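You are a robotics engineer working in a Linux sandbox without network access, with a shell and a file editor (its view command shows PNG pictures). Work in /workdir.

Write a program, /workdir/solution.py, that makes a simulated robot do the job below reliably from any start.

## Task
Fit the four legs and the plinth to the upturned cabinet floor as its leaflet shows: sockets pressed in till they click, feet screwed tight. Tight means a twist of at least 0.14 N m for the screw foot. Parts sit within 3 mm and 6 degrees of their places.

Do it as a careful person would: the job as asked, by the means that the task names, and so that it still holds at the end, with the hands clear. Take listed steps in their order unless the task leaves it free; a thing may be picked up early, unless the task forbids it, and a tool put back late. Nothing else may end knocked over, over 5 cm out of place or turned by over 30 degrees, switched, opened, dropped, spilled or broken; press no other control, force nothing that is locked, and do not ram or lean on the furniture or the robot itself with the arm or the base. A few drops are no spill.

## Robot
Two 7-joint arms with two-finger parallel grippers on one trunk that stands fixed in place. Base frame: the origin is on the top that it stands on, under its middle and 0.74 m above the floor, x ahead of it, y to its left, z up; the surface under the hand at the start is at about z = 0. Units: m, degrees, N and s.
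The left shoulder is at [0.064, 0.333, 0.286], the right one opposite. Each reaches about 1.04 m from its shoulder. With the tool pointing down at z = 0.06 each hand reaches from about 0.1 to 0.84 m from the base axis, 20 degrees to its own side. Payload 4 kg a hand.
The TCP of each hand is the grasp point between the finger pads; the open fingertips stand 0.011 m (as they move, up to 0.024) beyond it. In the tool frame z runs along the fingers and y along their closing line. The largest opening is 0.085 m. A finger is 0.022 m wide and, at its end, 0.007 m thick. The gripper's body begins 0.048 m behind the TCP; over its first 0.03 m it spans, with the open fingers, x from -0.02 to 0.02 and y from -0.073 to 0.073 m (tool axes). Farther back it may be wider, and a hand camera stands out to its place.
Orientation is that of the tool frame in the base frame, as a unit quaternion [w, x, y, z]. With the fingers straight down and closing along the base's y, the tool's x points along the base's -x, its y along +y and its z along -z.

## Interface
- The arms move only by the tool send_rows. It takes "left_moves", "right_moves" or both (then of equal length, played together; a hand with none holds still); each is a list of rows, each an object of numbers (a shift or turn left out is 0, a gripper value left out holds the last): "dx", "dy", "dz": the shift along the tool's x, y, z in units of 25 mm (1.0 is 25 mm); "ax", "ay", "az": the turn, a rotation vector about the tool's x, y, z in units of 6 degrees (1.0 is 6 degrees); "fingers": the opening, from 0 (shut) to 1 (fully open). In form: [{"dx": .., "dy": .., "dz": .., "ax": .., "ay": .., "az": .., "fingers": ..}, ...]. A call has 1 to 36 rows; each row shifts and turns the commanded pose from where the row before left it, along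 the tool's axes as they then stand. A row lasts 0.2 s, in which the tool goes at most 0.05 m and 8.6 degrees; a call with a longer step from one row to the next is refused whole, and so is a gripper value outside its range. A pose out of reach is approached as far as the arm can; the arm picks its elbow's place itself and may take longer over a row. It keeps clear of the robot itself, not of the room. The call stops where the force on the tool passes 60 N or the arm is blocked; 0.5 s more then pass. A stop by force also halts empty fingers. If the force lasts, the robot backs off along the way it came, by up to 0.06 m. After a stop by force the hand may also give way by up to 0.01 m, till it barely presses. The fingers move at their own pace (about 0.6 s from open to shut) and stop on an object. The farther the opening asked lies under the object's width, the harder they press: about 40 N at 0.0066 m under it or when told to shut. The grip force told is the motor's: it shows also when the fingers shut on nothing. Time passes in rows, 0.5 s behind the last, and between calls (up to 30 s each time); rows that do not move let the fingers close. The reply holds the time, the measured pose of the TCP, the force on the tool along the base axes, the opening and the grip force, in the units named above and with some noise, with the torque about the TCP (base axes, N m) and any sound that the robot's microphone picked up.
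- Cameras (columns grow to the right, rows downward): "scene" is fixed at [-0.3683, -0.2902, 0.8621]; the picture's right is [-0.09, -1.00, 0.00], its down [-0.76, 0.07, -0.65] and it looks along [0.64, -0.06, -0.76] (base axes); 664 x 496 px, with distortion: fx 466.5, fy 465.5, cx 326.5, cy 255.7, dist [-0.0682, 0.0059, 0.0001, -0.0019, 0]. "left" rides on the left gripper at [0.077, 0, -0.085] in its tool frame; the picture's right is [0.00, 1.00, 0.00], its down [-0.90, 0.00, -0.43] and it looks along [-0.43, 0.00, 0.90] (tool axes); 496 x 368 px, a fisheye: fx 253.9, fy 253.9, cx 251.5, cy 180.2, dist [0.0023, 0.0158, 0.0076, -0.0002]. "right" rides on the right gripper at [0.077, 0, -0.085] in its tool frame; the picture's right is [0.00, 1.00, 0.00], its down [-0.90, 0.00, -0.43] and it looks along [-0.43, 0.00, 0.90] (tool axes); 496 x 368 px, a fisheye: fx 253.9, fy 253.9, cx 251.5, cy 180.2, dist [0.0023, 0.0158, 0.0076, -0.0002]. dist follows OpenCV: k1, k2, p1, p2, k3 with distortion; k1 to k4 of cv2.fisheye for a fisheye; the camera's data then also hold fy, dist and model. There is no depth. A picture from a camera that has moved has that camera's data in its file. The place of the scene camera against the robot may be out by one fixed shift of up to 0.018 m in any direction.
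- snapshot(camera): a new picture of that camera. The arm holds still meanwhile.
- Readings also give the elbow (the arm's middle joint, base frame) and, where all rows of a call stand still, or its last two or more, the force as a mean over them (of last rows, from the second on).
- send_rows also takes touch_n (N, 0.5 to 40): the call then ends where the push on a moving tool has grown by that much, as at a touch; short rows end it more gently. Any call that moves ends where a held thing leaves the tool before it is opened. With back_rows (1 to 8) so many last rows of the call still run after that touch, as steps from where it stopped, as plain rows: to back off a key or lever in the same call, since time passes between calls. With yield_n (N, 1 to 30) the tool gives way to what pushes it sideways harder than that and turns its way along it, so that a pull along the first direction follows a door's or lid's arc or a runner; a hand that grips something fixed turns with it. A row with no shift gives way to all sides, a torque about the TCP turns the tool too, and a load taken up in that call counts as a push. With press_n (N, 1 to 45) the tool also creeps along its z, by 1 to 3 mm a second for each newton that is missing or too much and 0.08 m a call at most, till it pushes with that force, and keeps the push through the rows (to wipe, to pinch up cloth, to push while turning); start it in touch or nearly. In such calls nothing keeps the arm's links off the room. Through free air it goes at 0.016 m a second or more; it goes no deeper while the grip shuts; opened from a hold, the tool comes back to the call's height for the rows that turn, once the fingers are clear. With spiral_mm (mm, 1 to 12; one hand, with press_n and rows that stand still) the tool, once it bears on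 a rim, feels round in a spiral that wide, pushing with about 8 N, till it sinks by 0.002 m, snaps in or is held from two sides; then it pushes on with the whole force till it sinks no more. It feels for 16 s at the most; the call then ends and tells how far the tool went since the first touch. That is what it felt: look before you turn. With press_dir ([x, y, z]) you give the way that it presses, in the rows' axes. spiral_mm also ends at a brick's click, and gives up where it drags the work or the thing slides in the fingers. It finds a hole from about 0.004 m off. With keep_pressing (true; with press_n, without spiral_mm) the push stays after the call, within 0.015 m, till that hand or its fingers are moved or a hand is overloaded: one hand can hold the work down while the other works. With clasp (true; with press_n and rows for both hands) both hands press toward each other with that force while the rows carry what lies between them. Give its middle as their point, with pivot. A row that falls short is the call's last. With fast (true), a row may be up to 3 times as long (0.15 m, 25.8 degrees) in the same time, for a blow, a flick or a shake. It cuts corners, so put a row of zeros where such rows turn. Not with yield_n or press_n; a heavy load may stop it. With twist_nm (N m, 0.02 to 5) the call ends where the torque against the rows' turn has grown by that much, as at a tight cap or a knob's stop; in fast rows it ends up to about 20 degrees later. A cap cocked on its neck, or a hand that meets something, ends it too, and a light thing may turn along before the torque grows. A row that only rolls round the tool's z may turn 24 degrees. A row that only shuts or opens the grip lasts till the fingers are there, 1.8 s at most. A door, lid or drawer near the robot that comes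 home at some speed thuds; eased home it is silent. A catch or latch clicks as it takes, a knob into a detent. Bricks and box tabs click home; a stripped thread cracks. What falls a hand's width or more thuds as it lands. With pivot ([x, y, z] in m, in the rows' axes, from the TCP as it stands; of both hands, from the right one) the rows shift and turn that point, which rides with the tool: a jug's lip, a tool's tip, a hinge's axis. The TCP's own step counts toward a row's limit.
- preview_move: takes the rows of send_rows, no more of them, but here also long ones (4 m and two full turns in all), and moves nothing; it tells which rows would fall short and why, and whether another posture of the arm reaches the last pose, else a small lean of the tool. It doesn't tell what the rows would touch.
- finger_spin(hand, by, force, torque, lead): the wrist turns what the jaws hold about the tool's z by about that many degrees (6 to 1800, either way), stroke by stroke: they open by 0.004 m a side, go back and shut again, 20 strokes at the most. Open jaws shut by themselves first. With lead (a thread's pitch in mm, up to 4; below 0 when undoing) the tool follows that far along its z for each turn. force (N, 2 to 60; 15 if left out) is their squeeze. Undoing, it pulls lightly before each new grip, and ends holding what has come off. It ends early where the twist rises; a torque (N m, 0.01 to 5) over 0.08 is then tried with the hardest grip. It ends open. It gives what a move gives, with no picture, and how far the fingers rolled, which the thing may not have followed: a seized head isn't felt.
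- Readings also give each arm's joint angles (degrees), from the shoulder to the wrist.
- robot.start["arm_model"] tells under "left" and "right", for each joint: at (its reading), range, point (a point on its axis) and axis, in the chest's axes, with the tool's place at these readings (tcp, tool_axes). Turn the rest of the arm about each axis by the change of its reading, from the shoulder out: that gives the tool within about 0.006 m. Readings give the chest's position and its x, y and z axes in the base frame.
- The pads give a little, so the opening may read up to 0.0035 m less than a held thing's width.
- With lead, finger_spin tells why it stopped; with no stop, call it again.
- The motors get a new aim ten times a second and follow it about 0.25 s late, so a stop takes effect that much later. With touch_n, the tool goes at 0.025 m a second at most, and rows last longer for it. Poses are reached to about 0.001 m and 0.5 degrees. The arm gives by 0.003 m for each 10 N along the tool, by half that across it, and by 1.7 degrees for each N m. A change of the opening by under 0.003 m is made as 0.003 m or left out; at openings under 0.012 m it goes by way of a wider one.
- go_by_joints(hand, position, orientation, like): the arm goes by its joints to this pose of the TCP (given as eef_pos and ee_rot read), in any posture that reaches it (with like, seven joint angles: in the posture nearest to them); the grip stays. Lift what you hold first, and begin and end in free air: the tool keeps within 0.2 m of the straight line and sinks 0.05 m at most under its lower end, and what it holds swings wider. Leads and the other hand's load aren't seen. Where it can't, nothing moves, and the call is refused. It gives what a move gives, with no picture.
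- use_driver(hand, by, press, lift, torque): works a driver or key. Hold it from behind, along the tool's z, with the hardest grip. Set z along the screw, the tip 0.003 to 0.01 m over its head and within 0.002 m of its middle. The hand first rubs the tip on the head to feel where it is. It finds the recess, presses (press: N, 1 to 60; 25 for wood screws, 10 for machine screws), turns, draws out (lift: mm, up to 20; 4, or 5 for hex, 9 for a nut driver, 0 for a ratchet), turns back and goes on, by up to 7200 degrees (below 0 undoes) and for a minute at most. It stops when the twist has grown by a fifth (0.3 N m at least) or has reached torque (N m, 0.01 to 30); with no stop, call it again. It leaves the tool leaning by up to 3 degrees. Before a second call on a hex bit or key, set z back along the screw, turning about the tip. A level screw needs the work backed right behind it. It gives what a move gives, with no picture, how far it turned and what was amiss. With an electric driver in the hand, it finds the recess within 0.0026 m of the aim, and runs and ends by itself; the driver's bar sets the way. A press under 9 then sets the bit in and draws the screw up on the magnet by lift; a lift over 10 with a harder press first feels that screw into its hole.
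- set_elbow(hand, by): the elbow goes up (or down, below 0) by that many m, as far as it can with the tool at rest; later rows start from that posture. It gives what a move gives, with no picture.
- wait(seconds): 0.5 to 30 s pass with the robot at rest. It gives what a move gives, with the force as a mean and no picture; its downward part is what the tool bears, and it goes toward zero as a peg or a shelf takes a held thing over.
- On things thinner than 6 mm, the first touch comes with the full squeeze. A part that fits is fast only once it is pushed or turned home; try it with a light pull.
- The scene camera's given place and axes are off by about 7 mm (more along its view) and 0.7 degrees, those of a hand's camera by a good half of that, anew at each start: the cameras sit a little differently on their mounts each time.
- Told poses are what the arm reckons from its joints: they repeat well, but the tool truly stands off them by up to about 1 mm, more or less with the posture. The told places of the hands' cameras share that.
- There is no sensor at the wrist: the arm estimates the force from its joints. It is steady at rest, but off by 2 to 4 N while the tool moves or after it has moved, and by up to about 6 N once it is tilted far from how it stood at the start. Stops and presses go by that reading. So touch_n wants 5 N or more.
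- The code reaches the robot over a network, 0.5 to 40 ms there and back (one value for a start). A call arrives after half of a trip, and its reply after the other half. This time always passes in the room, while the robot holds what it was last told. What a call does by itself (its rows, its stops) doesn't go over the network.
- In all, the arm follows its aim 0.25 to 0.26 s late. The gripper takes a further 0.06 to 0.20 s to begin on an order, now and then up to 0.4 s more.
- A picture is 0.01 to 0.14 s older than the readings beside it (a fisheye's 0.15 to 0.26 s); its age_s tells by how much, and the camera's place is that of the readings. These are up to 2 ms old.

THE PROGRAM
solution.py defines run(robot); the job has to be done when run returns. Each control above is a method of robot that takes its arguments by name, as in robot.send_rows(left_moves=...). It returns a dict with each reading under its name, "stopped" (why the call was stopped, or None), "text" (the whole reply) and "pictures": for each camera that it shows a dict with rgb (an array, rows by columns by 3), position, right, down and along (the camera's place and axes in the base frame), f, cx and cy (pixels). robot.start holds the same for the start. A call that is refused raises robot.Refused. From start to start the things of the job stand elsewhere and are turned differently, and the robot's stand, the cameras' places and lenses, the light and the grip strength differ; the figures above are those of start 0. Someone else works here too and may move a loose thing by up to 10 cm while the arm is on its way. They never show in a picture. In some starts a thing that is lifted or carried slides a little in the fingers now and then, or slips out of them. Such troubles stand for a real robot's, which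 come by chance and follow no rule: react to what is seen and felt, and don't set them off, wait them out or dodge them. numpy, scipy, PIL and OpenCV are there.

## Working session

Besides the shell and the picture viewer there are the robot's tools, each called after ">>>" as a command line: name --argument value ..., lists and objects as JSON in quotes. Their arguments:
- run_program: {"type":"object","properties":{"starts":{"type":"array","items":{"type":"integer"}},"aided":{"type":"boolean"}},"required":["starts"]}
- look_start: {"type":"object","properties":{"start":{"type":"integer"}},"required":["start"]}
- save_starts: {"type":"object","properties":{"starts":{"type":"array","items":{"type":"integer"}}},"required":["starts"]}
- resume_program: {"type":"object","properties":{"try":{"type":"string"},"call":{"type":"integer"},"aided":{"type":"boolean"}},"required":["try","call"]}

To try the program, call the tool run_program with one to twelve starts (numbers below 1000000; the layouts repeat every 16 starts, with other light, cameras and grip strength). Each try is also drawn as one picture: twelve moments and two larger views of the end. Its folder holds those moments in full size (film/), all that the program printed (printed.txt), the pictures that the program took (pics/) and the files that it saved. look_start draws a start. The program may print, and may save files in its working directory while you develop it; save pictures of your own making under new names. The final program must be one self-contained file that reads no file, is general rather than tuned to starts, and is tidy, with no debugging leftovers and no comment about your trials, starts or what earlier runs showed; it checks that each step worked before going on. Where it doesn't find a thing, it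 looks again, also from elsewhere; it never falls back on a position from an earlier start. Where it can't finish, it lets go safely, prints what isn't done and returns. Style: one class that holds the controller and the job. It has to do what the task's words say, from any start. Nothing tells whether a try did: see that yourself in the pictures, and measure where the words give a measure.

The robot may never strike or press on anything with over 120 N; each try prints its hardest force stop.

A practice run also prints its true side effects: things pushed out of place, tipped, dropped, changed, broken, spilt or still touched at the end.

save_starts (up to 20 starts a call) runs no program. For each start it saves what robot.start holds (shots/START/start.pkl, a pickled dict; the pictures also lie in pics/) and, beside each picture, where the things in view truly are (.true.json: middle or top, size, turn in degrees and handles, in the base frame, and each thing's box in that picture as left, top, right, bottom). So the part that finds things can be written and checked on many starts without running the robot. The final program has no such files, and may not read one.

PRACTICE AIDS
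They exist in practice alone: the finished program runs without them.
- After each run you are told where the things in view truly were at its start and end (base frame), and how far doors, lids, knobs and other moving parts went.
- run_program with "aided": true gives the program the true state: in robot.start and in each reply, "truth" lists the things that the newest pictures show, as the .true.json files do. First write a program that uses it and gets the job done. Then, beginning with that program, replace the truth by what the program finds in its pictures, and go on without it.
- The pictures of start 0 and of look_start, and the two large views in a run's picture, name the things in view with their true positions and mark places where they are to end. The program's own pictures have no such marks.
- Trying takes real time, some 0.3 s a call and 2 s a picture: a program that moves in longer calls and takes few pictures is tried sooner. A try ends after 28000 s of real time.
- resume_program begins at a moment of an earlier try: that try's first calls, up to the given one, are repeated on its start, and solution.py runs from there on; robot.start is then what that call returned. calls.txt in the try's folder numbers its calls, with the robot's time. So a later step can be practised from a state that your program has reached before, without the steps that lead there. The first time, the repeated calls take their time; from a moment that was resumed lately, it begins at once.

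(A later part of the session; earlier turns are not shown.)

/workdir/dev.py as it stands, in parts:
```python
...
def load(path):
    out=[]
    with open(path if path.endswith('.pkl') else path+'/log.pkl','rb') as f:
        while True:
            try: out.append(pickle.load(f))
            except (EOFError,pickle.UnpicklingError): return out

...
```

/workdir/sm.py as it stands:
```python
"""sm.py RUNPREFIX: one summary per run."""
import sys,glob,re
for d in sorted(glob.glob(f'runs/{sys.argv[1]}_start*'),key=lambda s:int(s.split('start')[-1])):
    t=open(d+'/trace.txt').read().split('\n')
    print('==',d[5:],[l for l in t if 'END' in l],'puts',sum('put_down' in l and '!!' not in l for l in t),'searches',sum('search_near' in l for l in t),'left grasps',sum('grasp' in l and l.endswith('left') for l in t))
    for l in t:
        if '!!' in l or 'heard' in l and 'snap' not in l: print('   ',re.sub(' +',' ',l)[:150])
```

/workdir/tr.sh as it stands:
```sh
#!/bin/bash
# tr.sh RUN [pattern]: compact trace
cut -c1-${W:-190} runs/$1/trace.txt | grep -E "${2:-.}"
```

>>> run_program --starts '[0,1,8,9,10,12,13,14,15,2,4,7]' --aided true

```text
start 0: the program ran to its end; ended at 1394 s after 625 calls; force stops 0; side effects: none; picture: runs/019_start0/film.png
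truly, at the start (base frame, m): leg tube middle [0.087, 0.048, 0.043], turned -23.0 degrees; leg tube middle [0.649, -0.699, 0.052], turned -45.0 degrees; leg tube middle [0.207, -0.192, 0.052], turned -145.0 degrees; leg tube middle [0.549, -0.72, 0.043], turned 134.0 degrees; plinth board middle [0.535, -0.229, 0.047], turned -45.0 degrees; leg socket middle [-0.028, -0.146, 0.019], turned 53.0 degrees; leg socket middle [0.455, -0.644, 0.019], turned -70.0 degrees; leg socket middle [0.109, -0.116, 0.031], turned -85.0 degrees; leg socket middle [0.614, -0.757, 0.019], turned -161.0 degrees; screw foot middle [0.14, -0.267, 0.024], turned 50.0 degrees; screw foot middle [0.587, -0.523, 0.035], turned -45.0 degrees; screw foot middle [0.298, -0.064, 0.033], turned -125.0 degrees; screw foot middle [0.674, -0.622, 0.031], turned 157.0 degrees; cabinet floor panel middle [0.417, -0.347, 0.018], turned -45.0 degrees; leg leaflet middle [0.643, -0.121, 0.133], turned -45.0 degrees; leg kit board middle [0.449, -0.315, 0.018], turned -45.0 degrees
truly, at the end (base frame, m): leg tube middle [0.563, -0.392, 0.078], turned -47.0 degrees; leg tube middle [0.372, -0.201, 0.078], turned -47.0 degrees; leg tube middle [0.482, -0.474, 0.078], turned -137.0 degrees; leg tube middle [0.291, -0.282, 0.078], turned 133.0 degrees; plinth board middle [0.375, -0.389, 0.065], turned -45.0 degrees; leg socket middle [0.563, -0.392, 0.036], turned -45.0 degrees; leg socket middle [0.482, -0.474, 0.036], turned -45.0 degrees; leg socket middle [0.291, -0.282, 0.036], turned 135.0 degrees; leg socket middle [0.372, -0.201, 0.036], turned 135.0 degrees; screw foot middle [0.563, -0.392, 0.12], turned 92.0 degrees; screw foot middle [0.291, -0.282, 0.12], turned -20.0 degrees; screw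 foot middle [0.482, -0.474, 0.12], turned 126.0 degrees; screw foot middle [0.372, -0.201, 0.12], turned -108.0 degrees; cabinet floor panel middle [0.418, -0.346, 0.018], turned -45.0 degrees; leg kit board middle [0.449, -0.315, 0.018], turned -45.0 degrees
Trying again, as the tube in the hand can't be made out
Trying again, as the tube in the hand can't be made out
Trying again, as the tube in the hand can't be made out

start 1: the program ran to its end; ended at 1252 s after 561 calls; force stops 0; side effects: none; picture: runs/019_start1/film.png
truly, at the start (base frame, m): leg tube middle [0.263, -0.057, 0.052], turned 134.0 degrees; leg tube middle [0.667, -0.732, 0.052], turned -86.0 degrees; leg tube middle [0.116, 0.057, 0.043], turned -11.0 degrees; leg tube middle [0.702, -0.646, 0.052], turned -45.0 degrees; plinth board middle [0.535, -0.229, 0.047], turned -45.0 degrees; leg socket middle [0.072, -0.124, 0.032], turned 128.0 degrees; leg socket middle [0.516, -0.706, 0.019], turned 66.0 degrees; leg socket middle [0.195, 0.011, 0.028], turned -143.0 degrees; leg socket middle [0.582, -0.772, 0.019], turned -37.0 degrees; screw foot middle [0.045, -0.214, 0.024], turned -98.0 degrees; screw foot middle [0.587, -0.523, 0.035], turned -45.0 degrees; screw foot middle [0.175, -0.354, 0.024], turned -44.0 degrees; screw foot middle [0.648, -0.585, 0.035], turned -45.0 degrees; cabinet floor panel middle [0.417, -0.347, 0.018], turned -45.0 degrees; leg leaflet middle [0.643, -0.121, 0.133], turned -45.0 degrees; leg kit board middle [0.449, -0.315, 0.018], turned -45.0 degrees
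truly, at the end (base frame, m): leg tube middle [0.481, -0.473, 0.078], turned 133.0 degrees; leg tube middle [0.372, -0.201, 0.078], turned -47.0 degrees; leg tube middle [0.563, -0.392, 0.078], turned -137.0 degrees; leg tube middle [0.29, -0.282, 0.078], turned -47.0 degrees; plinth board middle [0.375, -0.389, 0.065], turned -45.0 degrees; leg socket middle [0.563, -0.392, 0.036], turned 135.0 degrees; leg socket middle [0.481, -0.473, 0.036], turned 135.0 degrees; leg socket middle [0.29, -0.282, 0.036], turned 135.0 degrees; leg socket middle [0.372, -0.201, 0.036], turned -45.0 degrees; screw foot middle [0.563, -0.392, 0.12], turned -86.0 degrees; screw foot middle [0.29, -0.282, 0.12], turned -19.0 degrees; screw foot middle [0.372, -0.201, 0.12], turned -47.0 degrees; screw foot middle [0.481, -0.473, 0.12], turned -5.0 degrees; cabinet floor panel middle [0.418, -0.346, 0.018], turned -45.0 degrees; leg kit board middle [0.449, -0.315, 0.018], turned -45.0 degrees

start 8: the program did not end by itself; ended at 132 s after 89 calls; force stops 0; side effects: none; picture: runs/019_start8/film.png
truly, at the start (base frame, m): leg tube middle [-0.014, -0.178, 0.016], turned -53.0 degrees; leg tube middle [0.495, -0.745, 0.043], turned 81.0 degrees; leg tube middle [0.28, -0.108, 0.052], turned 126.0 degrees; leg tube middle [0.738, -0.661, 0.052], turned -93.0 degrees; plinth board middle [0.535, -0.229, 0.047], turned -45.0 degrees; leg socket middle [0.126, -0.255, 0.019], turned 139.0 degrees; leg socket middle [0.375, -0.567, 0.019], turned -67.0 degrees; leg socket middle [0.185, -0.371, 0.019], turned -151.0 degrees; leg socket middle [0.662, -0.709, 0.032], turned -61.0 degrees; screw foot middle [0.179, -0.115, 0.035], turned -126.0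 degrees; screw foot middle [0.587, -0.523, 0.035], turned -45.0 degrees; screw foot middle [0.221, 0.003, 0.033], turned 6.0 degrees; screw foot middle [0.648, -0.585, 0.035], turned -45.0 degrees; leg leaflet middle [0.643, -0.121, 0.133], turned -45.0 degrees; cabinet floor panel middle [0.417, -0.347, 0.018], turned -45.0 degrees; leg kit board middle [0.449, -0.315, 0.018], turned -45.0 degrees
truly, at the end (base frame, m): leg tube middle [-0.014, -0.178, 0.016], turned -53.0 degrees; leg tube middle [0.495, -0.745, 0.043], turned 81.0 degrees; leg tube middle [0.28, -0.108, 0.052], turned 126.0 degrees; leg tube middle [0.738, -0.661, 0.052], turned -93.0 degrees; plinth board middle [0.535, -0.229, 0.047], turned -45.0 degrees; leg socket middle [0.126, -0.255, 0.019], turned 139.0 degrees; leg socket middle [0.375, -0.567, 0.019], turned -67.0 degrees; leg socket middle [0.185, -0.371, 0.019], turned -151.0 degrees; leg socket middle [0.662, -0.709, 0.032], turned -61.0 degrees; screw foot middle [0.179, -0.115, 0.035], turned -126.0 degrees; screw foot middle [0.587, -0.523, 0.035], turned -45.0 degrees; screw foot middle [0.221, 0.003, 0.033], turned 6.0 degrees; screw foot middle [0.648, -0.585, 0.035], turned -45.0 degrees; yellow t-shirt middle [-0.232, 0.006, 0.032], its own corners (two of the hem, then the upper outer ends) [[-0.172, -0.046, 0.001], [-0.229, -0.001, 0.001], [-0.197, 0.111, 0.001], [-0.247, -0.087, 0.001]], the middle of its top edge [-0.275, 0.081, 0.005], 20% lying open; cabinet floor panel middle [0.417, -0.347, 0.018], turned -45.0 degrees; leg kit board middle [0.449, -0.315, 0.018], turned -45.0 degrees

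start 9: the program ran to its end; ended at 1288 s after 568 calls; force stops 0; side effects: none; picture: runs/019_start9/film.png
truly, at the start (base frame, m): leg tube middle [0.175, -0.057, 0.052], turned 169.0 degrees; leg tube middle [0.548, -0.768, 0.043], turned -174.0 degrees; leg tube middle [0.354, -0.087, 0.052], turned -7.0 degrees; leg tube middle [0.698, -0.687, 0.052], turned 158.0 degrees; plinth board middle [0.535, -0.229, 0.047], turned -45.0 degrees; leg socket middle [0.154, -0.287, 0.019], turned 78.0 degrees; leg socket middle [0.51, -0.644, 0.019], turned 37.0 degrees; leg socket middle [0.185, -0.172, 0.028], turned -171.0 degrees; leg socket middle [0.591, -0.704, 0.019], turned -57.0 degrees; screw foot middle [0.034, -0.206, 0.024], turned 148.0 degrees; screw foot middle [0.587, -0.523, 0.035], turned -45.0 degrees; screw foot middle [0.271, -0.05, 0.033], turned -59.0 degrees; screw foot middle [0.648, -0.585, 0.035], turned -45.0 degrees; leg leaflet middle [0.643, -0.121, 0.133], turned -45.0 degrees; cabinet floor panel middle [0.417, -0.347, 0.018], turned -45.0 degrees; leg kit board middle [0.449, -0.315, 0.018], turned -45.0 degrees
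truly, at the end (base frame, m): leg tube middle [0.481, -0.474, 0.078], turned 133.0 degrees; leg tube middle [0.372, -0.202, 0.078], turned -47.0 degrees; leg tube middle [0.29, -0.283, 0.078], turned -47.0 degrees; leg tube middle [0.563, -0.393, 0.078], turned -137.0 degrees; plinth board middle [0.374, -0.39, 0.065], turned -45.0 degrees; leg socket middle [0.372, -0.202, 0.036], turned 135.0 degrees; leg socket middle [0.29, -0.283, 0.036], turned -45.0 degrees; leg socket middle [0.563, -0.393, 0.036], turned 135.0 degrees; leg socket middle [0.481, -0.474, 0.036], turned -45.0 degrees; screw foot middle [0.563, -0.393, 0.12], turned 156.0 degrees; screw foot middle [0.29, -0.283, 0.12], turned -8.0 degrees; screw foot middle [0.481, -0.474, 0.12], turned 176.0 degrees; screw foot middle [0.372, -0.202, 0.12], turned -45.0 degrees; cabinet floor panel middle [0.418, -0.347, 0.018], turned -45.0 degrees; leg kit board middle [0.449, -0.315, 0.018], turned -45.0 degrees

start 10: the program ran to its end; ended at 1290 s after 563 calls; force stops 0; side effects: none; picture: runs/019_start10/film.png
truly, at the start (base frame, m): leg tube middle [0.279, -0.038, 0.052], turned -75.0 degrees; leg tube middle [0.687, -0.708, 0.052], turned 87.0 degrees; leg tube middle [0.003, -0.145, 0.016], turned -48.0 degrees; leg tube middle [0.583, -0.715, 0.043], turned -5.0 degrees; plinth board middle [0.571, -0.193, 0.047], turned -45.0 degrees; leg socket middle [0.143, -0.255, 0.019], turned 26.0 degrees; leg socket middle [0.446, -0.527, 0.019], turned -43.0 degrees; leg socket middle [0.105, -0.163, 0.019], turned -114.0 degrees; leg socket middle [0.621, -0.649, 0.024], turned -48.0 degrees; screw foot middle [0.249, -0.181, 0.033], turned 161.0 degrees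; screw foot middle [0.622, -0.488, 0.035], turned -45.0 degrees; screw foot middle [0.361, -0.073, 0.033], turned 28.0 degrees; screw foot middle [0.718, -0.588, 0.033], turned -133.0 degrees; cabinet floor panel middle [0.453, -0.311, 0.018], turned -45.0 degrees; leg kit board middle [0.484, -0.279, 0.018], turned -45.0 degrees; leg leaflet middle [0.678, -0.086, 0.133], turned -45.0 degrees
truly, at the end (base frame, m): leg tube middle [0.516, -0.439, 0.078], turned -137.0 degrees; leg tube middle [0.408, -0.166, 0.078], turned -137.0 degrees; leg tube middle [0.598, -0.358, 0.078], turned -137.0 degrees; leg tube middle [0.326, -0.247, 0.078], turned 44.0 degrees; plinth board middle [0.41, -0.354, 0.065], turned -45.0 degrees; leg socket middle [0.598, -0.358, 0.036], turned -45.0 degrees; leg socket middle [0.326, -0.247, 0.036], turned -45.0 degrees; leg socket middle [0.516, -0.439, 0.036], turned 135.0 degrees; leg socket middle [0.408, -0.166, 0.036], turned -45.0 degrees; screw foot middle [0.408, -0.166, 0.12], turned 135.0 degrees; screw foot middle [0.326, -0.247, 0.12], turned -42.0 degrees; screw foot middle [0.516, -0.439, 0.12], turned 13.0 degrees; screw foot middle [0.598, -0.358, 0.12], turned -155.0 degrees; cabinet floor panel middle [0.453, -0.311, 0.018], turned -45.0 degrees; leg kit board middle [0.485, -0.279, 0.018], turned -45.0 degrees

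start 12: the program ran to its end; ended at 1394 s after 618 calls; force stops 0; side effects: none; picture: runs/019_start12/film.png
truly, at the start (base frame, m): leg tube middle [0.305, -0.081, 0.052], turned -56.0 degrees; leg tube middle [0.522, -0.764, 0.043], turned -44.0 degrees; leg tube middle [0.77, -0.748, 0.016], turned 60.0 degrees; plinth board middle [0.552, -0.246, 0.047], turned -45.0 degrees; leg socket middle [0.011, -0.196, 0.019], turned 44.0 degrees; leg socket middle [0.435, -0.619, 0.019], turned -138.0 degrees; leg socket middle [0.189, -0.361, 0.019], turned -156.0 degrees; leg socket middle [0.555, -0.691, 0.019], turned -45.0 degrees; screw foot middle [0.279, -0.163, 0.033], turned -149.0 degrees; screw foot middle [0.587, -0.523, 0.035], turned -45.0 degrees; screw foot middle [0.226, -0.034, 0.033], turned 86.0 degrees; screw foot middle [0.658, -0.633, 0.033], turned -20.0 degrees; leg leaflet middle [0.643, -0.121, 0.133], turned -45.0 degrees; cabinet floor panel middle [0.417, -0.347, 0.018], turned -45.0 degrees; leg kit board middle [0.449, -0.315, 0.018], turned -45.0 degrees
truly, at the end (base frame, m): leg tube middle [0.482, -0.474, 0.078], turned -47.0 degrees; leg tube middle [0.291, -0.283, 0.078], turned -47.0 degrees; leg tube middle [0.372, -0.202, 0.078], turned -137.0 degrees; leg tube middle [0.563, -0.393, 0.078], turned -47.0 degrees; plinth board middle [0.375, -0.39, 0.065], turned -45.0 degrees; leg socket middle [0.291, -0.283, 0.036], turned -45.0 degrees; leg socket middle [0.481, -0.474, 0.036], turned -45.0 degrees; leg socket middle [0.563, -0.393, 0.036], turned -45.0 degrees; leg socket middle [0.372, -0.202, 0.036], turned -45.0 degrees; screw foot middle [0.291, -0.283, 0.12], turned 178.0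 degrees; screw foot middle [0.372, -0.202, 0.12], turned -4.0 degrees; screw foot middle [0.482, -0.474, 0.12], turned -52.0 degrees; screw foot middle [0.563, -0.393, 0.12], turned -34.0 degrees; cabinet floor panel middle [0.418, -0.347, 0.018], turned -45.0 degrees; leg kit board middle [0.449, -0.315, 0.018], turned -45.0 degrees
Trying again, as there is no clear way for the arm

start 13: the program ran to its end; ended at 1426 s after 655 calls; force stops 0; side effects: none; picture: runs/019_start13/film.png
truly, at the start (base frame, m): leg tube middle [0.213, -0.141, 0.052], turned -157.0 degrees; leg tube middle [0.703, -0.802, 0.016], turned 35.0 degrees; leg tube middle [0.182, -0.072, 0.052], turned -152.0 degrees; leg tube middle [0.567, -0.81, 0.043], turned -146.0 degrees; plinth board middle [0.535, -0.228, 0.047], turned -45.0 degrees; leg socket middle [0.05, -0.204, 0.019], turned 141.0 degrees; leg socket middle [0.424, -0.606, 0.019], turned 74.0 degrees; leg socket middle [0.255, -0.035, 0.028], turned 53.0 degrees; leg socket middle [0.609, -0.662, 0.03], turned 21.0 degrees; screw foot middle [0.314, -0.113, 0.033], turned -4.0 degrees; screw foot middle [0.587, -0.523, 0.035], turned -45.0 degrees; screw foot middle [0.152, -0.009, 0.033], turned 122.0 degrees; screw foot middle [0.648, -0.585, 0.035], turned -45.0 degrees; cabinet floor panel middle [0.417, -0.346, 0.018], turned -45.0 degrees; leg kit board middle [0.449, -0.315, 0.018], turned -45.0 degrees; leg leaflet middle [0.649, -0.124, 0.133], turned -44.0 degrees
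truly, at the end (base frame, m): leg tube middle [0.481, -0.473, 0.078], turned 133.0 degrees; leg tube middle [0.562, -0.392, 0.078], turned -47.0 degrees; leg tube middle [0.372, -0.201, 0.078], turned 133.0 degrees; leg tube middle [0.29, -0.282, 0.078], turned -137.0 degrees; plinth board middle [0.374, -0.389, 0.065], turned -45.0 degrees; leg socket middle [0.562, -0.392, 0.036], turned 135.0 degrees; leg socket middle [0.372, -0.201, 0.036], turned 135.0 degrees; leg socket middle [0.29, -0.282, 0.036], turned -45.0 degrees; leg socket middle [0.481, -0.473, 0.036], turned -45.0 degrees; screw foot middle [0.29, -0.282, 0.12], turned -36.0 degrees; screw foot middle [0.481, -0.473, 0.12], turned -38.0 degrees; screw foot middle [0.562, -0.392, 0.12], turned 29.0 degrees; screw foot middle [0.372, -0.201, 0.12], turned -50.0 degrees; cabinet floor panel middle [0.417, -0.345, 0.018], turned -45.0 degrees; leg kit board middle [0.449, -0.315, 0.018], turned -45.0 degrees
Trying again, as the fingers did not shut on the socket
Trying again, as the tube in the hand can't be made out
Trying again, as the tube in the hand can't be made out
Trying again, as the tube in the hand can't be made out

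start 14: the program ran to its end; ended at 1311 s after 565 calls; force stops 0; side effects: none; picture: runs/019_start14/film.png
truly, at the start (base frame, m): leg tube middle [0.189, -0.279, 0.052], turned 44.0 degrees; leg tube middle [0.538, -0.749, 0.043], turned 133.0 degrees; leg tube middle [0.139, -0.459, 0.043], turned 22.0 degrees; leg tube middle [0.676, -0.605, 0.052], turned -134.0 degrees; plinth board middle [0.535, -0.228, 0.047], turned -45.0 degrees; leg socket middle [0.098, -0.243, 0.019], turned -132.0 degrees; leg socket middle [0.364, -0.554, 0.019], turned 178.0 degrees; leg socket middle [0.011, -0.18, 0.019], turned -148.0 degrees; leg socket middle [0.625, -0.631, 0.028], turned 139.0 degrees; screw foot middle [0.316, -0.097, 0.033], turned 69.0 degrees; screw foot middle [0.587, -0.523, 0.035], turned -45.0 degrees; screw foot middle [0.175, -0.192, 0.033], turned -16.0 degrees; screw foot middle [0.668, -0.764, 0.018], turned 74.0 degrees; leg leaflet middle [0.643, -0.121, 0.133], turned -45.0 degrees; cabinet floor panel middle [0.417, -0.346, 0.018], turned -45.0 degrees; leg kit board middle [0.449, -0.315, 0.018], turned -45.0 degrees
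truly, at the end (base frame, m): leg tube middle [0.481, -0.474, 0.078], turned 43.0 degrees; leg tube middle [0.372, -0.201, 0.078], turned 133.0 degrees; leg tube middle [0.562, -0.393, 0.078], turned 43.0 degrees; leg tube middle [0.29, -0.283, 0.078], turned -137.0 degrees; plinth board middle [0.374, -0.389, 0.065], turned -45.0 degrees; leg socket middle [0.562, -0.393, 0.036], turned 135.0 degrees; leg socket middle [0.29, -0.283, 0.036], turned 135.0 degrees; leg socket middle [0.372, -0.201, 0.036], turned 135.0 degrees; leg socket middle [0.481, -0.474, 0.036], turned 135.0 degrees; screw foot middle [0.48, -0.474, 0.12], turned -42.0 degrees; screw foot middle [0.29, -0.283, 0.12], turned -7.0 degrees; screw foot middle [0.372, -0.201, 0.12], turned -17.0 degrees; screw foot middle [0.562, -0.393, 0.12], turned 69.0 degrees; cabinet floor panel middle [0.417, -0.346, 0.018], turned -45.0 degrees; leg kit board middle [0.449, -0.315, 0.018], turned -45.0 degrees

start 15: the program ran to its end; ended at 1394 s after 621 calls; force stops 0; side effects: none; picture: runs/019_start15/film.png
truly, at the start (base frame, m): leg tube middle [0.283, -0.132, 0.052], turned -68.0 degrees; leg tube middle [0.517, -0.743, 0.043], turned -84.0 degrees; leg tube middle [-0.072, -0.231, 0.043], turned 29.0 degrees; leg tube middle [0.778, -0.734, 0.016], turned 46.0 degrees; plinth board middle [0.535, -0.229, 0.047], turned -45.0 degrees; leg socket middle [0.276, -0.028, 0.028], turned 11.0 degrees; leg socket middle [0.401, -0.574, 0.019], turned 90.0 degrees; leg socket middle [0.128, -0.116, 0.028], turned -74.0 degrees; leg socket middle [0.59, -0.643, 0.03], turned -45.0 degrees; screw foot middle [0.127, -0.256, 0.021], turned -111.0 degrees; screw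 foot middle [0.601, -0.781, 0.024], turned -72.0 degrees; screw foot middle [0.04, -0.23, 0.024], turned -57.0 degrees; screw foot middle [0.648, -0.585, 0.035], turned -45.0 degrees; leg leaflet middle [0.643, -0.121, 0.133], turned -45.0 degrees; cabinet floor panel middle [0.417, -0.347, 0.018], turned -45.0 degrees; leg kit board middle [0.449, -0.315, 0.018], turned -45.0 degrees
truly, at the end (base frame, m): leg tube middle [0.482, -0.474, 0.078], turned -137.0 degrees; leg tube middle [0.291, -0.283, 0.078], turned -47.0 degrees; leg tube middle [0.372, -0.202, 0.078], turned -46.0 degrees; leg tube middle [0.563, -0.393, 0.078], turned -47.0 degrees; plinth board middle [0.375, -0.39, 0.065], turned -45.0 degrees; leg socket middle [0.291, -0.283, 0.036], turned 135.0 degrees; leg socket middle [0.482, -0.474, 0.036], turned 135.0 degrees; leg socket middle [0.563, -0.393, 0.036], turned -45.0 degrees; leg socket middle [0.372, -0.202, 0.036], turned 135.0 degrees; screw foot middle [0.563, -0.393, 0.12], turned -15.0 degrees; screw foot middle [0.482, -0.474, 0.12], turned -120.0 degrees; screw foot middle [0.372, -0.202, 0.12], turned -88.0 degrees; screw foot middle [0.291, -0.283, 0.12], turned 10.0 degrees; cabinet floor panel middle [0.418, -0.347, 0.018], turned -45.0 degrees; leg kit board middle [0.449, -0.315, 0.018], turned -45.0 degrees

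start 2: the program ran to its end; ended at 1288 s after 578 calls; force stops 0; side effects: none; picture: runs/019_start2/film.png
truly, at the start (base frame, m): leg tube middle [0.167, -0.021, 0.052], turned -32.0 degrees; leg tube middle [0.687, -0.711, 0.052], turned 138.0 degrees; leg tube middle [0.22, -0.118, 0.052], turned 118.0 degrees; leg tube middle [0.578, -0.808, 0.043], turned -34.0 degrees; plinth board middle [0.535, -0.228, 0.047], turned -45.0 degrees; leg socket middle [0.262, -0.034, 0.028], turned 71.0 degrees; leg socket middle [0.433, -0.602, 0.019], turned -173.0 degrees; leg socket middle [0.021, -0.21, 0.019], turned 26.0 degrees; leg socket middle [0.556, -0.709, 0.019], turned 7.0 degrees; screw foot middle [0.141, -0.267, 0.024], turned -6.0 degrees; screw foot middle [0.587, -0.523, 0.035], turned -45.0 degrees; screw foot middle [0.285, -0.15, 0.027], turned -163.0 degrees; screw foot middle [0.684, -0.61, 0.033], turned 13.0 degrees; cabinet floor panel middle [0.417, -0.346, 0.018], turned -45.0 degrees; leg kit board middle [0.449, -0.315, 0.018], turned -45.0 degrees; leg leaflet middle [0.643, -0.121, 0.133], turned -45.0 degrees
truly, at the end (base frame, m): leg tube middle [0.482, -0.474, 0.078], turned -137.0 degrees; leg tube middle [0.563, -0.392, 0.078], turned 133.0 degrees; leg tube middle [0.291, -0.283, 0.078], turned 43.0 degrees; leg tube middle [0.372, -0.201, 0.078], turned -47.0 degrees; plinth board middle [0.375, -0.39, 0.065], turned -45.0 degrees; leg socket middle [0.291, -0.283, 0.036], turned 135.0 degrees; leg socket middle [0.482, -0.474, 0.036], turned 135.0 degrees; leg socket middle [0.563, -0.393, 0.036], turned 135.0 degrees; leg socket middle [0.372, -0.201, 0.036], turned 135.0 degrees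; screw foot middle [0.563, -0.392, 0.12], turned 7.0 degrees; screw foot middle [0.291, -0.283, 0.12], turned 14.0 degrees; screw foot middle [0.372, -0.201, 0.12], turned -134.0 degrees; screw foot middle [0.482, -0.474, 0.12], turned 13.0 degrees; cabinet floor panel middle [0.418, -0.346, 0.018], turned -45.0 degrees; leg kit board middle [0.449, -0.315, 0.018], turned -45.0 degrees

start 4: the program ran to its end; ended at 1531 s after 779 calls; force stops 0; side effects: none; picture: runs/019_start4/film.png
truly, at the start (base frame, m): leg tube middle [0.173, -0.377, 0.043], turned -95.0 degrees; leg tube middle [0.662, -0.661, 0.052], turned -165.0 degrees; leg tube middle [0.3, -0.091, 0.052], turned 77.0 degrees; leg tube middle [0.718, -0.7, 0.043], turned 44.0 degrees; plinth board middle [0.535, -0.229, 0.047], turned -45.0 degrees; leg socket middle [0.09, -0.233, 0.019], turned 134.0 degrees; leg socket middle [0.467, -0.634, 0.019], turned 58.0 degrees; leg socket middle [0.145, -0.021, 0.028], turned 147.0 degrees; leg socket middle [0.556, -0.689, 0.019], turned -57.0 degrees; screw foot middle [0.218, -0.208, 0.033], turned 21.0 degrees; screw foot middle [0.587, -0.523, 0.035], turned -45.0 degrees; screw foot middle [0.03, -0.161, 0.024], turned 81.0 degrees; screw foot middle [0.602, -0.772, 0.024], turned -76.0 degrees; leg leaflet middle [0.643, -0.121, 0.133], turned -45.0 degrees; cabinet floor panel middle [0.417, -0.347, 0.018], turned -45.0 degrees; leg kit board middle [0.449, -0.315, 0.018], turned -45.0 degrees
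truly, at the end (base frame, m): 
Trying again, as something has come near the foot
Trying again, as the fingers did not shut on the foot
Trying again, as there is no way to take hold of a foot
Trying again, as there is no way to take hold of a foot
Trying again, as there is no way to take hold of a foot
Trying again, as there is no way to take hold of a foot
Trying again, as there is no way to take hold of a foot
Trying again, as there is no way to take hold of a foot
Trying again, as there is no way to take hold of a foot
Trying again, as there is no way to take hold of a foot
Trying again, as there is no way to take hold of a foot
Giving up, as there is no way to take hold of a foot
Not done: 1 x foot

start 7: the program ran to its end; ended at 1264 s after 546 calls; force stops 0; side effects: none; picture: runs/019_start7/film.png
truly, at the start (base frame, m): leg tube middle [0.189, -0.173, 0.052], turned -74.0 degrees; leg tube middle [0.575, -0.806, 0.043], turned 0.0 degrees; leg tube middle [0.212, -0.377, 0.043], turned -20.0 degrees; leg tube middle [0.702, -0.646, 0.052], turned -45.0 degrees; plinth board middle [0.535, -0.229, 0.047], turned -45.0 degrees; leg socket middle [0.137, -0.267, 0.019], turned 120.0 degrees; leg socket middle [0.515, -0.68, 0.019], turned 81.0 degrees; leg socket middle [0.199, -0.008, 0.028], turned -61.0 degrees; leg socket middle [0.59, -0.643, 0.03], turned -45.0 degrees; screw foot middle [0.327, -0.069, 0.033], turned -33.0 degrees; screw foot middle [0.587, -0.523, 0.035], turned -45.0 degrees; screw foot middle [0.144, -0.086, 0.031], turned 178.0 degrees; screw foot middle [0.648, -0.585, 0.035], turned -45.0 degrees; leg leaflet middle [0.643, -0.121, 0.133], turned -45.0 degrees; cabinet floor panel middle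 [0.417, -0.347, 0.018], turned -45.0 degrees; leg kit board middle [0.449, -0.315, 0.018], turned -45.0 degrees
truly, at the end (base frame, m): leg tube middle [0.372, -0.202, 0.078], turned -137.0 degrees; leg tube middle [0.29, -0.283, 0.078], turned -47.0 degrees; leg tube middle [0.482, -0.474, 0.078], turned -47.0 degrees; leg tube middle [0.563, -0.392, 0.078], turned 43.0 degrees; plinth board middle [0.375, -0.39, 0.065], turned -45.0 degrees; leg socket middle [0.563, -0.392, 0.036], turned 135.0 degrees; leg socket middle [0.482, -0.474, 0.036], turned 135.0 degrees; leg socket middle [0.29, -0.283, 0.036], turned -45.0 degrees; leg socket middle [0.372, -0.202, 0.036], turned 135.0 degrees; screw foot middle [0.482, -0.474, 0.12], turned -143.0 degrees; screw foot middle [0.29, -0.283, 0.12], turned -11.0 degrees; screw foot middle [0.563, -0.392, 0.12], turned 24.0 degrees; screw foot middle [0.372, -0.202, 0.12], turned -55.0 degrees; cabinet floor panel middle [0.418, -0.346, 0.018], turned -45.0 degrees; leg kit board middle [0.449, -0.315, 0.018], turned -45.0 degrees
```

```bash
cd /workdir; python3 sm.py 019; ls runs/019_start8; cat runs/019_start8/printed.txt | tail -20; tail -5 runs/019_start8/trace.txt; tail -5 runs/019_start8/calls.txt | cut -c1-300
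```

```text
== 019_start0 [' 1394 #625  END wall 4205 cpu 84'] puts 1 searches 0 left grasps 0
     513 #323 !! watch the tube in the hand can't be made out q [0. 0. 0. 0.]
     522 #330 !! watch the tube in the hand can't be made out q [0. 0. 0. 0.]
     531 #337 !! watch the tube in the hand can't be made out q [0. 0. 0. 0.]
== 019_start1 [' 1252 #561  END wall 3803 cpu 65'] puts 0 searches 0 left grasps 0
== 019_start2 [' 1288 #578  END wall 4092 cpu 67'] puts 0 searches 0 left grasps 0
== 019_start4 [' 1531 #779  END wall 4340 cpu 103'] puts 4 searches 12 left grasps 0
     638 #412 !! confirm something has come near the foot q [0.87]
     865 #476 !! grasp the fingers did not shut on the foot q []
     1375 #658 !! fit there is no way to take hold of a foot q []
     1392 #672 !! fit there is no way to take hold of a foot q [0.72]
     1409 #685 !! fit there is no way to take hold of a foot q [0.72]
     1425 #698 !! fit there is no way to take hold of a foot q [0.74]
     1443 #711 !! fit there is no way to take hold of a foot q [0.72]
     1462 #725 !! fit there is no way to take hold of a foot q [0.72]
     1477 #738 !! fit there is no way to take hold of a foot q [0.71]
     1494 #751 !! fit there is no way to take hold of a foot q [0.71]
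     1511 #764 !! fit there is no way to take hold of a foot q [0.71]
     1526 #777 !! fit there is no way to take hold of a foot q [0.71]
== 019_start7 [' 1264 #546  END wall 3886 cpu 68'] puts 0 searches 0 left grasps 0
== 019_start8 [] puts 0 searches 0 left grasps 0
== 019_start9 [' 1288 #568  END wall 3994 cpu 82'] puts 0 searches 0 left grasps 0
== 019_start10 [' 1290 #563  END wall 4019 cpu 69'] puts 0 searches 0 left grasps 0
== 019_start12 [' 1394 #618  END wall 4271 cpu 76'] puts 2 searches 0 left grasps 0
     553 #342 !! fit there is no clear way for the arm q [0.43 0.8 0.79 0.8 ]
== 019_start13 [' 1426 #655  END wall 4453 cpu 83'] puts 2 searches 1 left grasps 0
     212 #126 !! grasp the fingers did not shut on the socket q []
     555 #346 !! watch the tube in the hand can't be made out q [0. 0. 0. 0.]
     563 #354 !! watch the tube in the hand can't be made out q [0. 0. 0. 0.]
     572 #362 !! watch the tube in the hand can't be made out q [0. 0. 0. 0.]
== 019_start14 [' 1311 #565  END wall 4018 cpu 70'] puts 0 searches 0 left grasps 0
== 019_start15 [' 1394 #621  END wall 4217 cpu 78'] puts 2 searches 0 left grasps 0
calls.txt
film
film.png
fits.pkl
log.pkl
pics
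printed.txt
solution.py
trace.txt
   29 #21   calibrate_camera -> [view,view,view,view..] 
   61 #41   calibrate_camera -> [view,view,view,view..] 
   61 #41   survey 
85 125.7 s wait
86 125.7 s snapshot
87 130.8 s go_by_joints
88 131.8 s wait
89 131.9 s snapshot
```

```bash
cd /workdir; cat runs/019_start8/printed.txt; ls -la runs/019_start8; free -m; dmesg 2>/dev/null | tail -5; cat /sys/fs/cgroup/memory.max /sys/fs/cgroup/memory.peak /sys/fs/cgroup/memory.events 2>/dev/null; nproc; df -h /workdir | tail -1
```

```text
total 18524
drwxr-xr-x  4 agent agent     4096 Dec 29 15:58 .
drwxr-xr-x 65 agent agent     4096 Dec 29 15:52 ..
-rw-r--r--  1 agent agent     1722 Jan  1  1970 calls.txt
drwxr-xr-x  2 agent agent     4096 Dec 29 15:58 film
-rw-r--r--  1 agent agent  1742386 Jan  1  1970 film.png
-rw-r--r--  1 agent agent        0 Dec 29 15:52 fits.pkl
-rw-r--r--  1 agent agent 17190553 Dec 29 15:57 log.pkl
drwxr-xr-x  2 agent agent     4096 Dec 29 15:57 pics
-rw-r--r--  1 agent agent        0 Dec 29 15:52 printed.txt
-rw-r--r--  1 agent agent      131 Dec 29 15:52 solution.py
-rw-r--r--  1 agent agent      134 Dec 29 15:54 trace.txt
               total        used        free      shared  buff/cache   available
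Mem:            3984         343        3492          13         376        3641
Swap:              0           0           0
2
/dev/vda        252G  6.0G   76G   8% /
```

View /workdir/runs/019_start8/film.png

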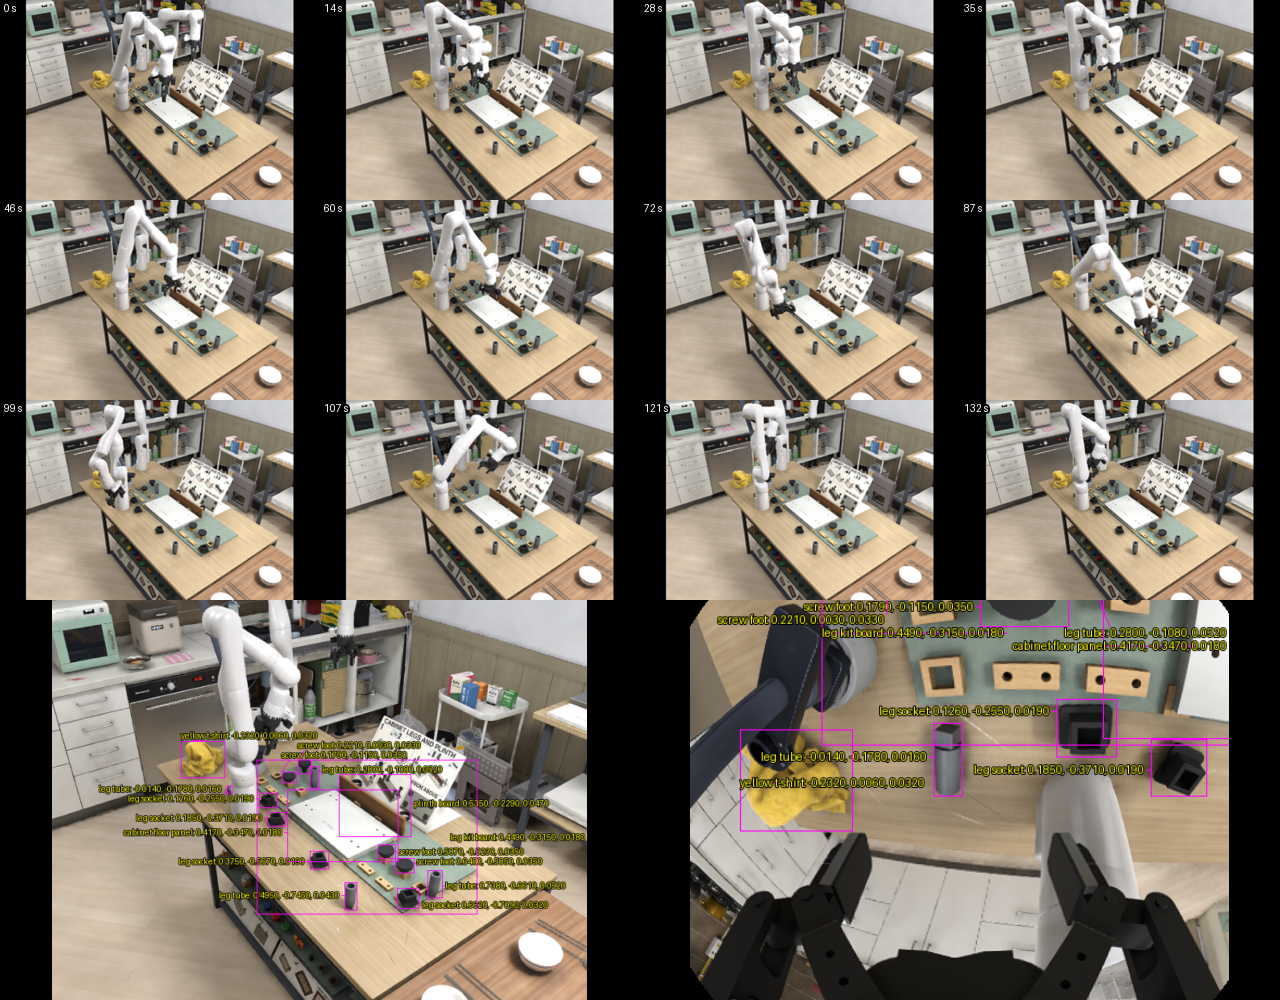

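```bash
cd /workdir; python3 - <<'E'
import glob,json,collections,pickle,dev
seen=collections.defaultdict(dict)
for d in sorted(glob.glob('runs/01[89]_start*')):
    for nm,k,r in dev.load(d):
        if isinstance(r,dict):
            for t in r.get('truth') or []:
                if t['name'] not in dev.KN and t['name'] not in('cabinet floor panel','leg leaflet','leg kit board'):
                    seen[int(d.split('start')[1])][t['name']]=(t.get('centre'),t.get('size'))
for k in sorted(seen): print(k,seen[k])
E
W=200 ./tr.sh 019_start4 . | awk '$1>=620 && $1<=1400' | grep -v -E "set_fingers|advance" | head -120
```

```text
0 {'rice bowl': ([1.011, -0.87, 0.028], [0.114, 0.108, 0.056]), 'steel cup': ([0.636, -1.16, 0.039], [0.072, 0.068, 0.078]), 'chopstick': ([0.881, -0.986, 0.002], [0.22, 0.006, 0.003]), 'yellow t-shirt': ([-0.232, 0.006, 0.032], None)}
1 {'rice bowl': ([0.756, -1.082, 0.028], [0.114, 0.108, 0.056]), 'steel cup': ([0.636, -1.16, 0.039], [0.072, 0.068, 0.078]), 'chopstick': ([0.87, -0.997, 0.002], [0.22, 0.006, 0.003]), 'yellow t-shirt': ([-0.232, 0.006, 0.032], None)}
2 {'rice bowl': ([1.011, -0.87, 0.028], [0.114, 0.108, 0.056]), 'steel cup': ([0.636, -1.16, 0.039], [0.072, 0.068, 0.078]), 'chopstick': ([0.881, -0.986, 0.002], [0.22, 0.006, 0.003]), 'yellow t-shirt': ([-0.232, 0.006, 0.032], None)}
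3 {'rice bowl': ([1.011, -0.87, 0.028], [0.114, 0.108, 0.056]), 'chopstick': ([0.87, -0.997, 0.002], [0.22, 0.006, 0.003]), 'yellow t-shirt': ([-0.232, 0.006, 0.032], None), 'knurled nut': ([0.406, -0.669, -0.4], [0.034, 0.032, 0.018]), 'butterfly handle': ([0.302, -0.561, -0.397], [0.06, 0.018, 0.024]), 'dial thermometer': ([0.019, -0.278, -0.384], [0.042, 0.042, 0.044])}
4 {'rice bowl': ([0.756, -1.082, 0.028], [0.114, 0.108, 0.056]), 'steel cup': ([0.636, -1.16, 0.039], [0.072, 0.068, 0.078]), 'chopstick': ([0.881, -0.986, 0.002], [0.22, 0.006, 0.003]), 'yellow t-shirt': ([-0.232, 0.006, 0.032], None), 'spoon': ([0.841, -1.025, 0.003], [0.208, 0.038, 0.007])}
5 {'rice bowl': ([0.792, -1.047, 0.028], [0.114, 0.108, 0.056]), 'steel cup': ([0.672, -1.124, 0.039], [0.072, 0.068, 0.078]), 'chopstick': ([0.916, -0.95, 0.002], [0.22, 0.006, 0.003]), 'yellow t-shirt': ([-0.196, 0.042, 0.032], None), 'spoon': ([0.876, -0.989, 0.003], [0.208, 0.038, 0.007])}
6 {'rice bowl': ([0.756, -1.082, 0.028], [0.114, 0.108, 0.056]), 'steel cup': ([0.636, -1.16, 0.039], [0.072, 0.068, 0.078]), 'chopstick': ([0.87, -0.997, 0.002], [0.22, 0.006, 0.003]), 'yellow t-shirt': ([-0.232, 0.006, 0.032], None), 'spoon': ([1.095, -0.813, 0.003], [0.208, 0.038, 0.007])}
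7 {'steel cup': ([0.636, -1.16, 0.039], [0.072, 0.068, 0.078]), 'rice bowl': ([1.011, -0.87, 0.028], [0.114, 0.108, 0.056]), 'chopstick': ([0.87, -0.997, 0.002], [0.22, 0.006, 0.003]), 'yellow t-shirt': ([-0.232, 0.006, 0.032], None), 'sink cabinet flap': ([0.237, -0.35, -0.235], [0.396, 0.24, 0.018]), 'knurled nut': ([0.453, -0.716, -0.4], [0.034, 0.032, 0.018])}
8 {'rice bowl': ([0.756, -1.082, 0.028], [0.114, 0.108, 0.056]), 'chopstick': ([0.87, -0.997, 0.002], [0.22, 0.006, 0.003]), 'steel cup': ([0.636, -1.16, 0.039], [0.072, 0.068, 0.078]), 'yellow t-shirt': ([-0.232, 0.006, 0.032], None), 'hinge kit board': ([0.259, -0.327, -0.239], [0.9, 0.33, 0.029])}
9 {'rice bowl': ([1.011, -0.87, 0.028], [0.114, 0.108, 0.056]), 'chopstick': ([0.87, -0.997, 0.002], [0.22, 0.006, 0.003]), 'steel cup': ([0.636, -1.16, 0.039], [0.072, 0.068, 0.078]), 'yellow t-shirt': ([-0.232, 0.006, 0.032], None)}
10 {'rice bowl': ([1.047, -0.834, 0.028], [0.114, 0.108, 0.056]), 'steel cup': ([0.672, -1.124, 0.039], [0.072, 0.068, 0.078]), 'chopstick': ([0.916, -0.95, 0.002], [0.22, 0.006, 0.003]), 'yellow t-shirt': ([-0.196, 0.042, 0.032], None)}
11 {'rice bowl': ([0.756, -1.082, 0.028], [0.114, 0.108, 0.056]), 'chopstick': ([0.881, -0.986, 0.002], [0.22, 0.006, 0.003]), 'yellow t-shirt': ([-0.232, 0.006, 0.032], None), 'hinge kit board': ([0.259, -0.327, -0.239], [0.9, 0.33, 0.029]), 'knurled nut': ([0.406, -0.669, -0.4], [0.034, 0.032, 0.018]), 'dial thermometer': ([0.019, -0.278, -0.384], [0.042, 0.042, 0.044]), 'valve insert': ([-0.083, -0.175, -0.377], [0.023, 0.023, 0.06])}
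12 {'rice bowl': ([0.756, -1.082, 0.028], [0.114, 0.108, 0.056]), 'steel cup': ([0.636, -1.16, 0.039], [0.072, 0.068, 0.078]), 'chopstick': ([0.881, -0.986, 0.002], [0.22, 0.006, 0.003]), 'yellow t-shirt': ([-0.232, 0.006, 0.032], None)}
13 {'rice bowl': ([0.757, -1.082, 0.028], [0.114, 0.108, 0.056]), 'steel cup': ([0.636, -1.16, 0.039], [0.072, 0.068, 0.078]), 'chopstick': ([0.87, -0.997, 0.002], [0.22, 0.006, 0.003]), 'yellow t-shirt': ([-0.232, 0.006, 0.032], None), 'spoon': ([0.841, -1.025, 0.003], [0.208, 0.038, 0.007]), 'rail post': ([0.443, -0.596, -0.22], [0.024, 0.024, 0.042]), 'vent cap': ([0.36, -0.623, -0.401], [0.017, 0.017, 0.016])}
14 {'rice bowl': ([0.757, -1.082, 0.028], [0.114, 0.108, 0.056]), 'steel cup': ([0.636, -1.16, 0.039], [0.072, 0.068, 0.078]), 'chopstick': ([0.87, -0.997, 0.002], [0.22, 0.006, 0.003]), 'yellow t-shirt': ([-0.232, 0.006, 0.032], None), 'spoon': ([0.841, -1.025, 0.003], [0.208, 0.038, 0.007])}
15 {'rice bowl': ([0.756, -1.082, 0.028], [0.114, 0.108, 0.056]), 'steel cup': ([0.636, -1.16, 0.039], [0.072, 0.068, 0.078]), 'chopstick': ([0.881, -0.986, 0.002], [0.22, 0.006, 0.003]), 'yellow t-shirt': ([-0.232, 0.006, 0.032], None)}
  621 #395   measure_grip q0.79 moved [-0.3  0.4  0.7] rot [0.  0.1 0. ] err[ 0.9  0.4 -0. ] tilt 0.5/0 yaw -0.1
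  624 #398   measure_grip q0.79 moved [-0.2  0.2  0.1] rot [-0.1 -0.2  0. ] err[ 0.9  0.  -0.2] tilt 0.4/1 yaw 0.5
  624 #398   offset_of [1.1 1.1 0. ] [0.8]
  635 #408   sits -> True q[0.87] err[ 1.1  0.7 -0.2] tilt 0.3/0 yaw -0.1 off[1.1 1.  0.2]
  635 #408  fit foot 1 
  635 #408   fasten foot<[291.1, -283.3, 108.1] tilt0.0 yaw-44.9> 
  637 #410    grasp foot<[291.1, -283.3, 108.1] tilt0.0 yaw-44.9> grip(lean -0 h48 o72) right
  638 #412     !! confirm something has come near the foot q [0.87]
  638 #412    unseat foot<[292.2, -282.4, 108.2] tilt0.2 yaw-44.6> ->  
  638 #412  recover 
  639 #413  fit foot 1 
  639 #413   search_near [0.2923, -0.2824, 0.1317] 
  656 #425    take_stock -> [[0.2485, -0.2308, 0.03]] missing ['foot']
  681 #437    take_stock -> [[0.2495, -0.2334, 0.03]] missing ['foot']
  681 #437   search_near [0.2911, -0.2833, 0.1316] 
  704 #451    take_stock -> [] missing []
  704 #451   fasten foot<[292.3, -282.9, 107.9] tilt0.5 yaw-41.9> 
  710 #452    grasp foot<[292.3, -282.9, 107.9] tilt0.5 yaw-41.9> grip(lean -0 h48 o72) right
  712 #454     confirm ->  q[0.73] err[ 0.8  0.1 -0.1] tilt 0.5/0 yaw 0.1
  778 #459    finger_spin fingers rolled: 820.0 | strokes: 6 z151.5
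  842 #460    finger_spin fingers rolled: 605.0 | strokes: 6 | stopped: the twist at the wrist rose to the torque asked for z147.0
  846 #465   sits -> True q[0.69] err[ 1.1 -0.2 -0.2] tilt 0.7/0 yaw 0.2 off[1.1 0.1 0.2]
  846 #465  fit foot 0 
  854 #467   grasp foot<[602.2, -773.2, -0.6] tilt0.6 yaw-104.1> grip(lean -0 h48 o72) right
  854 #469    confirm ->  q[0.88] err[ 0.1 -0.8 -0.7] tilt 0.5/0 yaw 0.1
  865 #476   !! grasp the fingers did not shut on the foot q []
  865 #476  recover 
  866 #477  fit foot 0 
  866 #477   search_near [0.602, -0.7733, -0.0004] 
  885 #491    take_stock -> [] missing []
  892 #493   grasp foot<[30.3, -159.1, -1.9] tilt0.6 yaw6.8> grip(lean -20 h48 o72) right
  893 #495    confirm ->  q[0.82]
  904 #501  fit foot 0 
  911 #505   measure_grip q0.70 moved [0.1 0.5 1. ] rot [ 0.2  0.2 -0. ]
  915 #508   measure_grip q0.72 moved [ 0.1  0.  -0.1] rot [ 0.   0.1 -0. ]
  915 #508   offset_of [ 0.3 -0.8  0. ] [0.64]
  926 #518   sits -> True q[0.8] off[ 1.2 -0.5  0.1]
  926 #518  fit foot 0 
  926 #518   fasten foot<[482.2, -474.0, 108.1] tilt0.0 yaw-44.9> 
  929 #520    grasp foot<[482.2, -474.0, 108.1] tilt0.0 yaw-44.9> grip(lean -0 h48 o72) right
  930 #522     confirm ->  q[0.77]
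 1000 #527    finger_spin fingers rolled: 950.0 | strokes: 6 z151.5
 1053 #528    finger_spin fingers rolled: 477.0 | strokes: 5 | stopped: the twist at the wrist rose to the torque asked for z149.3
 1057 #533   sits -> True q[0.66] off[-0.2 -0.3  0.1]
 1057 #533  fit foot 3 
 1068 #535   grasp foot<[225.2, -205.4, 14.3] tilt60.4 yaw-20.6> grip(lean -80 h44 o72) right
 1069 #537    confirm ->  q[0.57]
 1079 #543  fit foot 3 
 1086 #547   measure_grip q0.50 moved [-0.3  0.1  0.3] rot [ 0.  -0.1 -0.1]
 1090 #550   measure_grip q0.52 moved [ 0.4  0.2 -0.3] rot [-0.   0.4  0. ]
 1119 #568    offset_of [-0.2  0.1 -0.2] [0.82]
 1119 #568   watch [0.58 0.58 0.82] moved [-0.4 -0.6  0.5] rot [ 0.6 -0.3 -0.3]
 1131 #578   sits -> True q[0.72] off[-0.1  2.7 -0.4]
 1131 #578  fit foot 3 
 1131 #578   fasten foot<[372.3, -201.9, 108.1] tilt0.0 yaw-44.9> 
 1137 #581    grasp foot<[372.3, -201.9, 108.1] tilt0.0 yaw-44.9> grip(lean -0 h48 o72) right
 1138 #583     confirm ->  q[0.66]
 1211 #588    finger_spin fingers rolled: 980.0 | strokes: 6 z150.9
 1263 #589    finger_spin fingers rolled: 451.0 | strokes: 5 | stopped: the twist at the wrist rose to the torque asked for z149.2
 1267 #594   sits -> True q[0.78] off[0.6 0.3 0.2]
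 1267 #594  fit foot 2 
 1274 #596   grasp foot<[643.7, -844.3, 46.7] tilt1.1 yaw139.2> grip(lean -160 h-3 o37) right
 1276 #598    confirm ->  q[0.74]
 1285 #604   put_down 
 1300 #610  fit foot 2 
 1303 #612   grasp foot<[314.8, -664.6, 47.2] tilt2.3 yaw79.0> grip(lean -170 h-4 o37) right
 1304 #614    confirm ->  q[0.71] err[ 1.  -0.8  0.1] tilt 179.4/180 yaw 0.0
 1314 #620   put_down 
 1325 #626  fit foot 2 
 1328 #628   grasp foot<[313.6, -666.1, 48.1] tilt0.7 yaw79.4> grip(lean -170 h-4 o37) right
 1329 #630    confirm ->  q[0.72] err[-0.1 -1.1  0.2] tilt 179.1/180 yaw 0.3
 1339 #636   put_down 
 1350 #642  fit foot 2 
 1353 #644   grasp foot<[312.7, -664.7, 47.2] tilt0.7 yaw79.3> grip(lean -170 h-4 o37) right
 1354 #646    confirm ->  q[0.71] err[ 0.1 -0.6  0. ] tilt 179.3/180 yaw 0.2
 1364 #652   put_down 
 1375 #658  fit foot 2 
 1375 #658  !! fit there is no way to take hold of a foot q []
 1375 #658  recover 
 1377 #659  fit foot 2 
 1377 #659   search_near [0.3129, -0.6658, 0.0238] 
 1392 #672    take_stock -> [] missing []
 1392 #672  !! fit there is no way to take hold of a foot q [0.72]
 1392 #672  recover 
 1393 #673  fit foot 2 
 1393 #673   search_near [0.3132, -0.6653, 0.0224] 
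```

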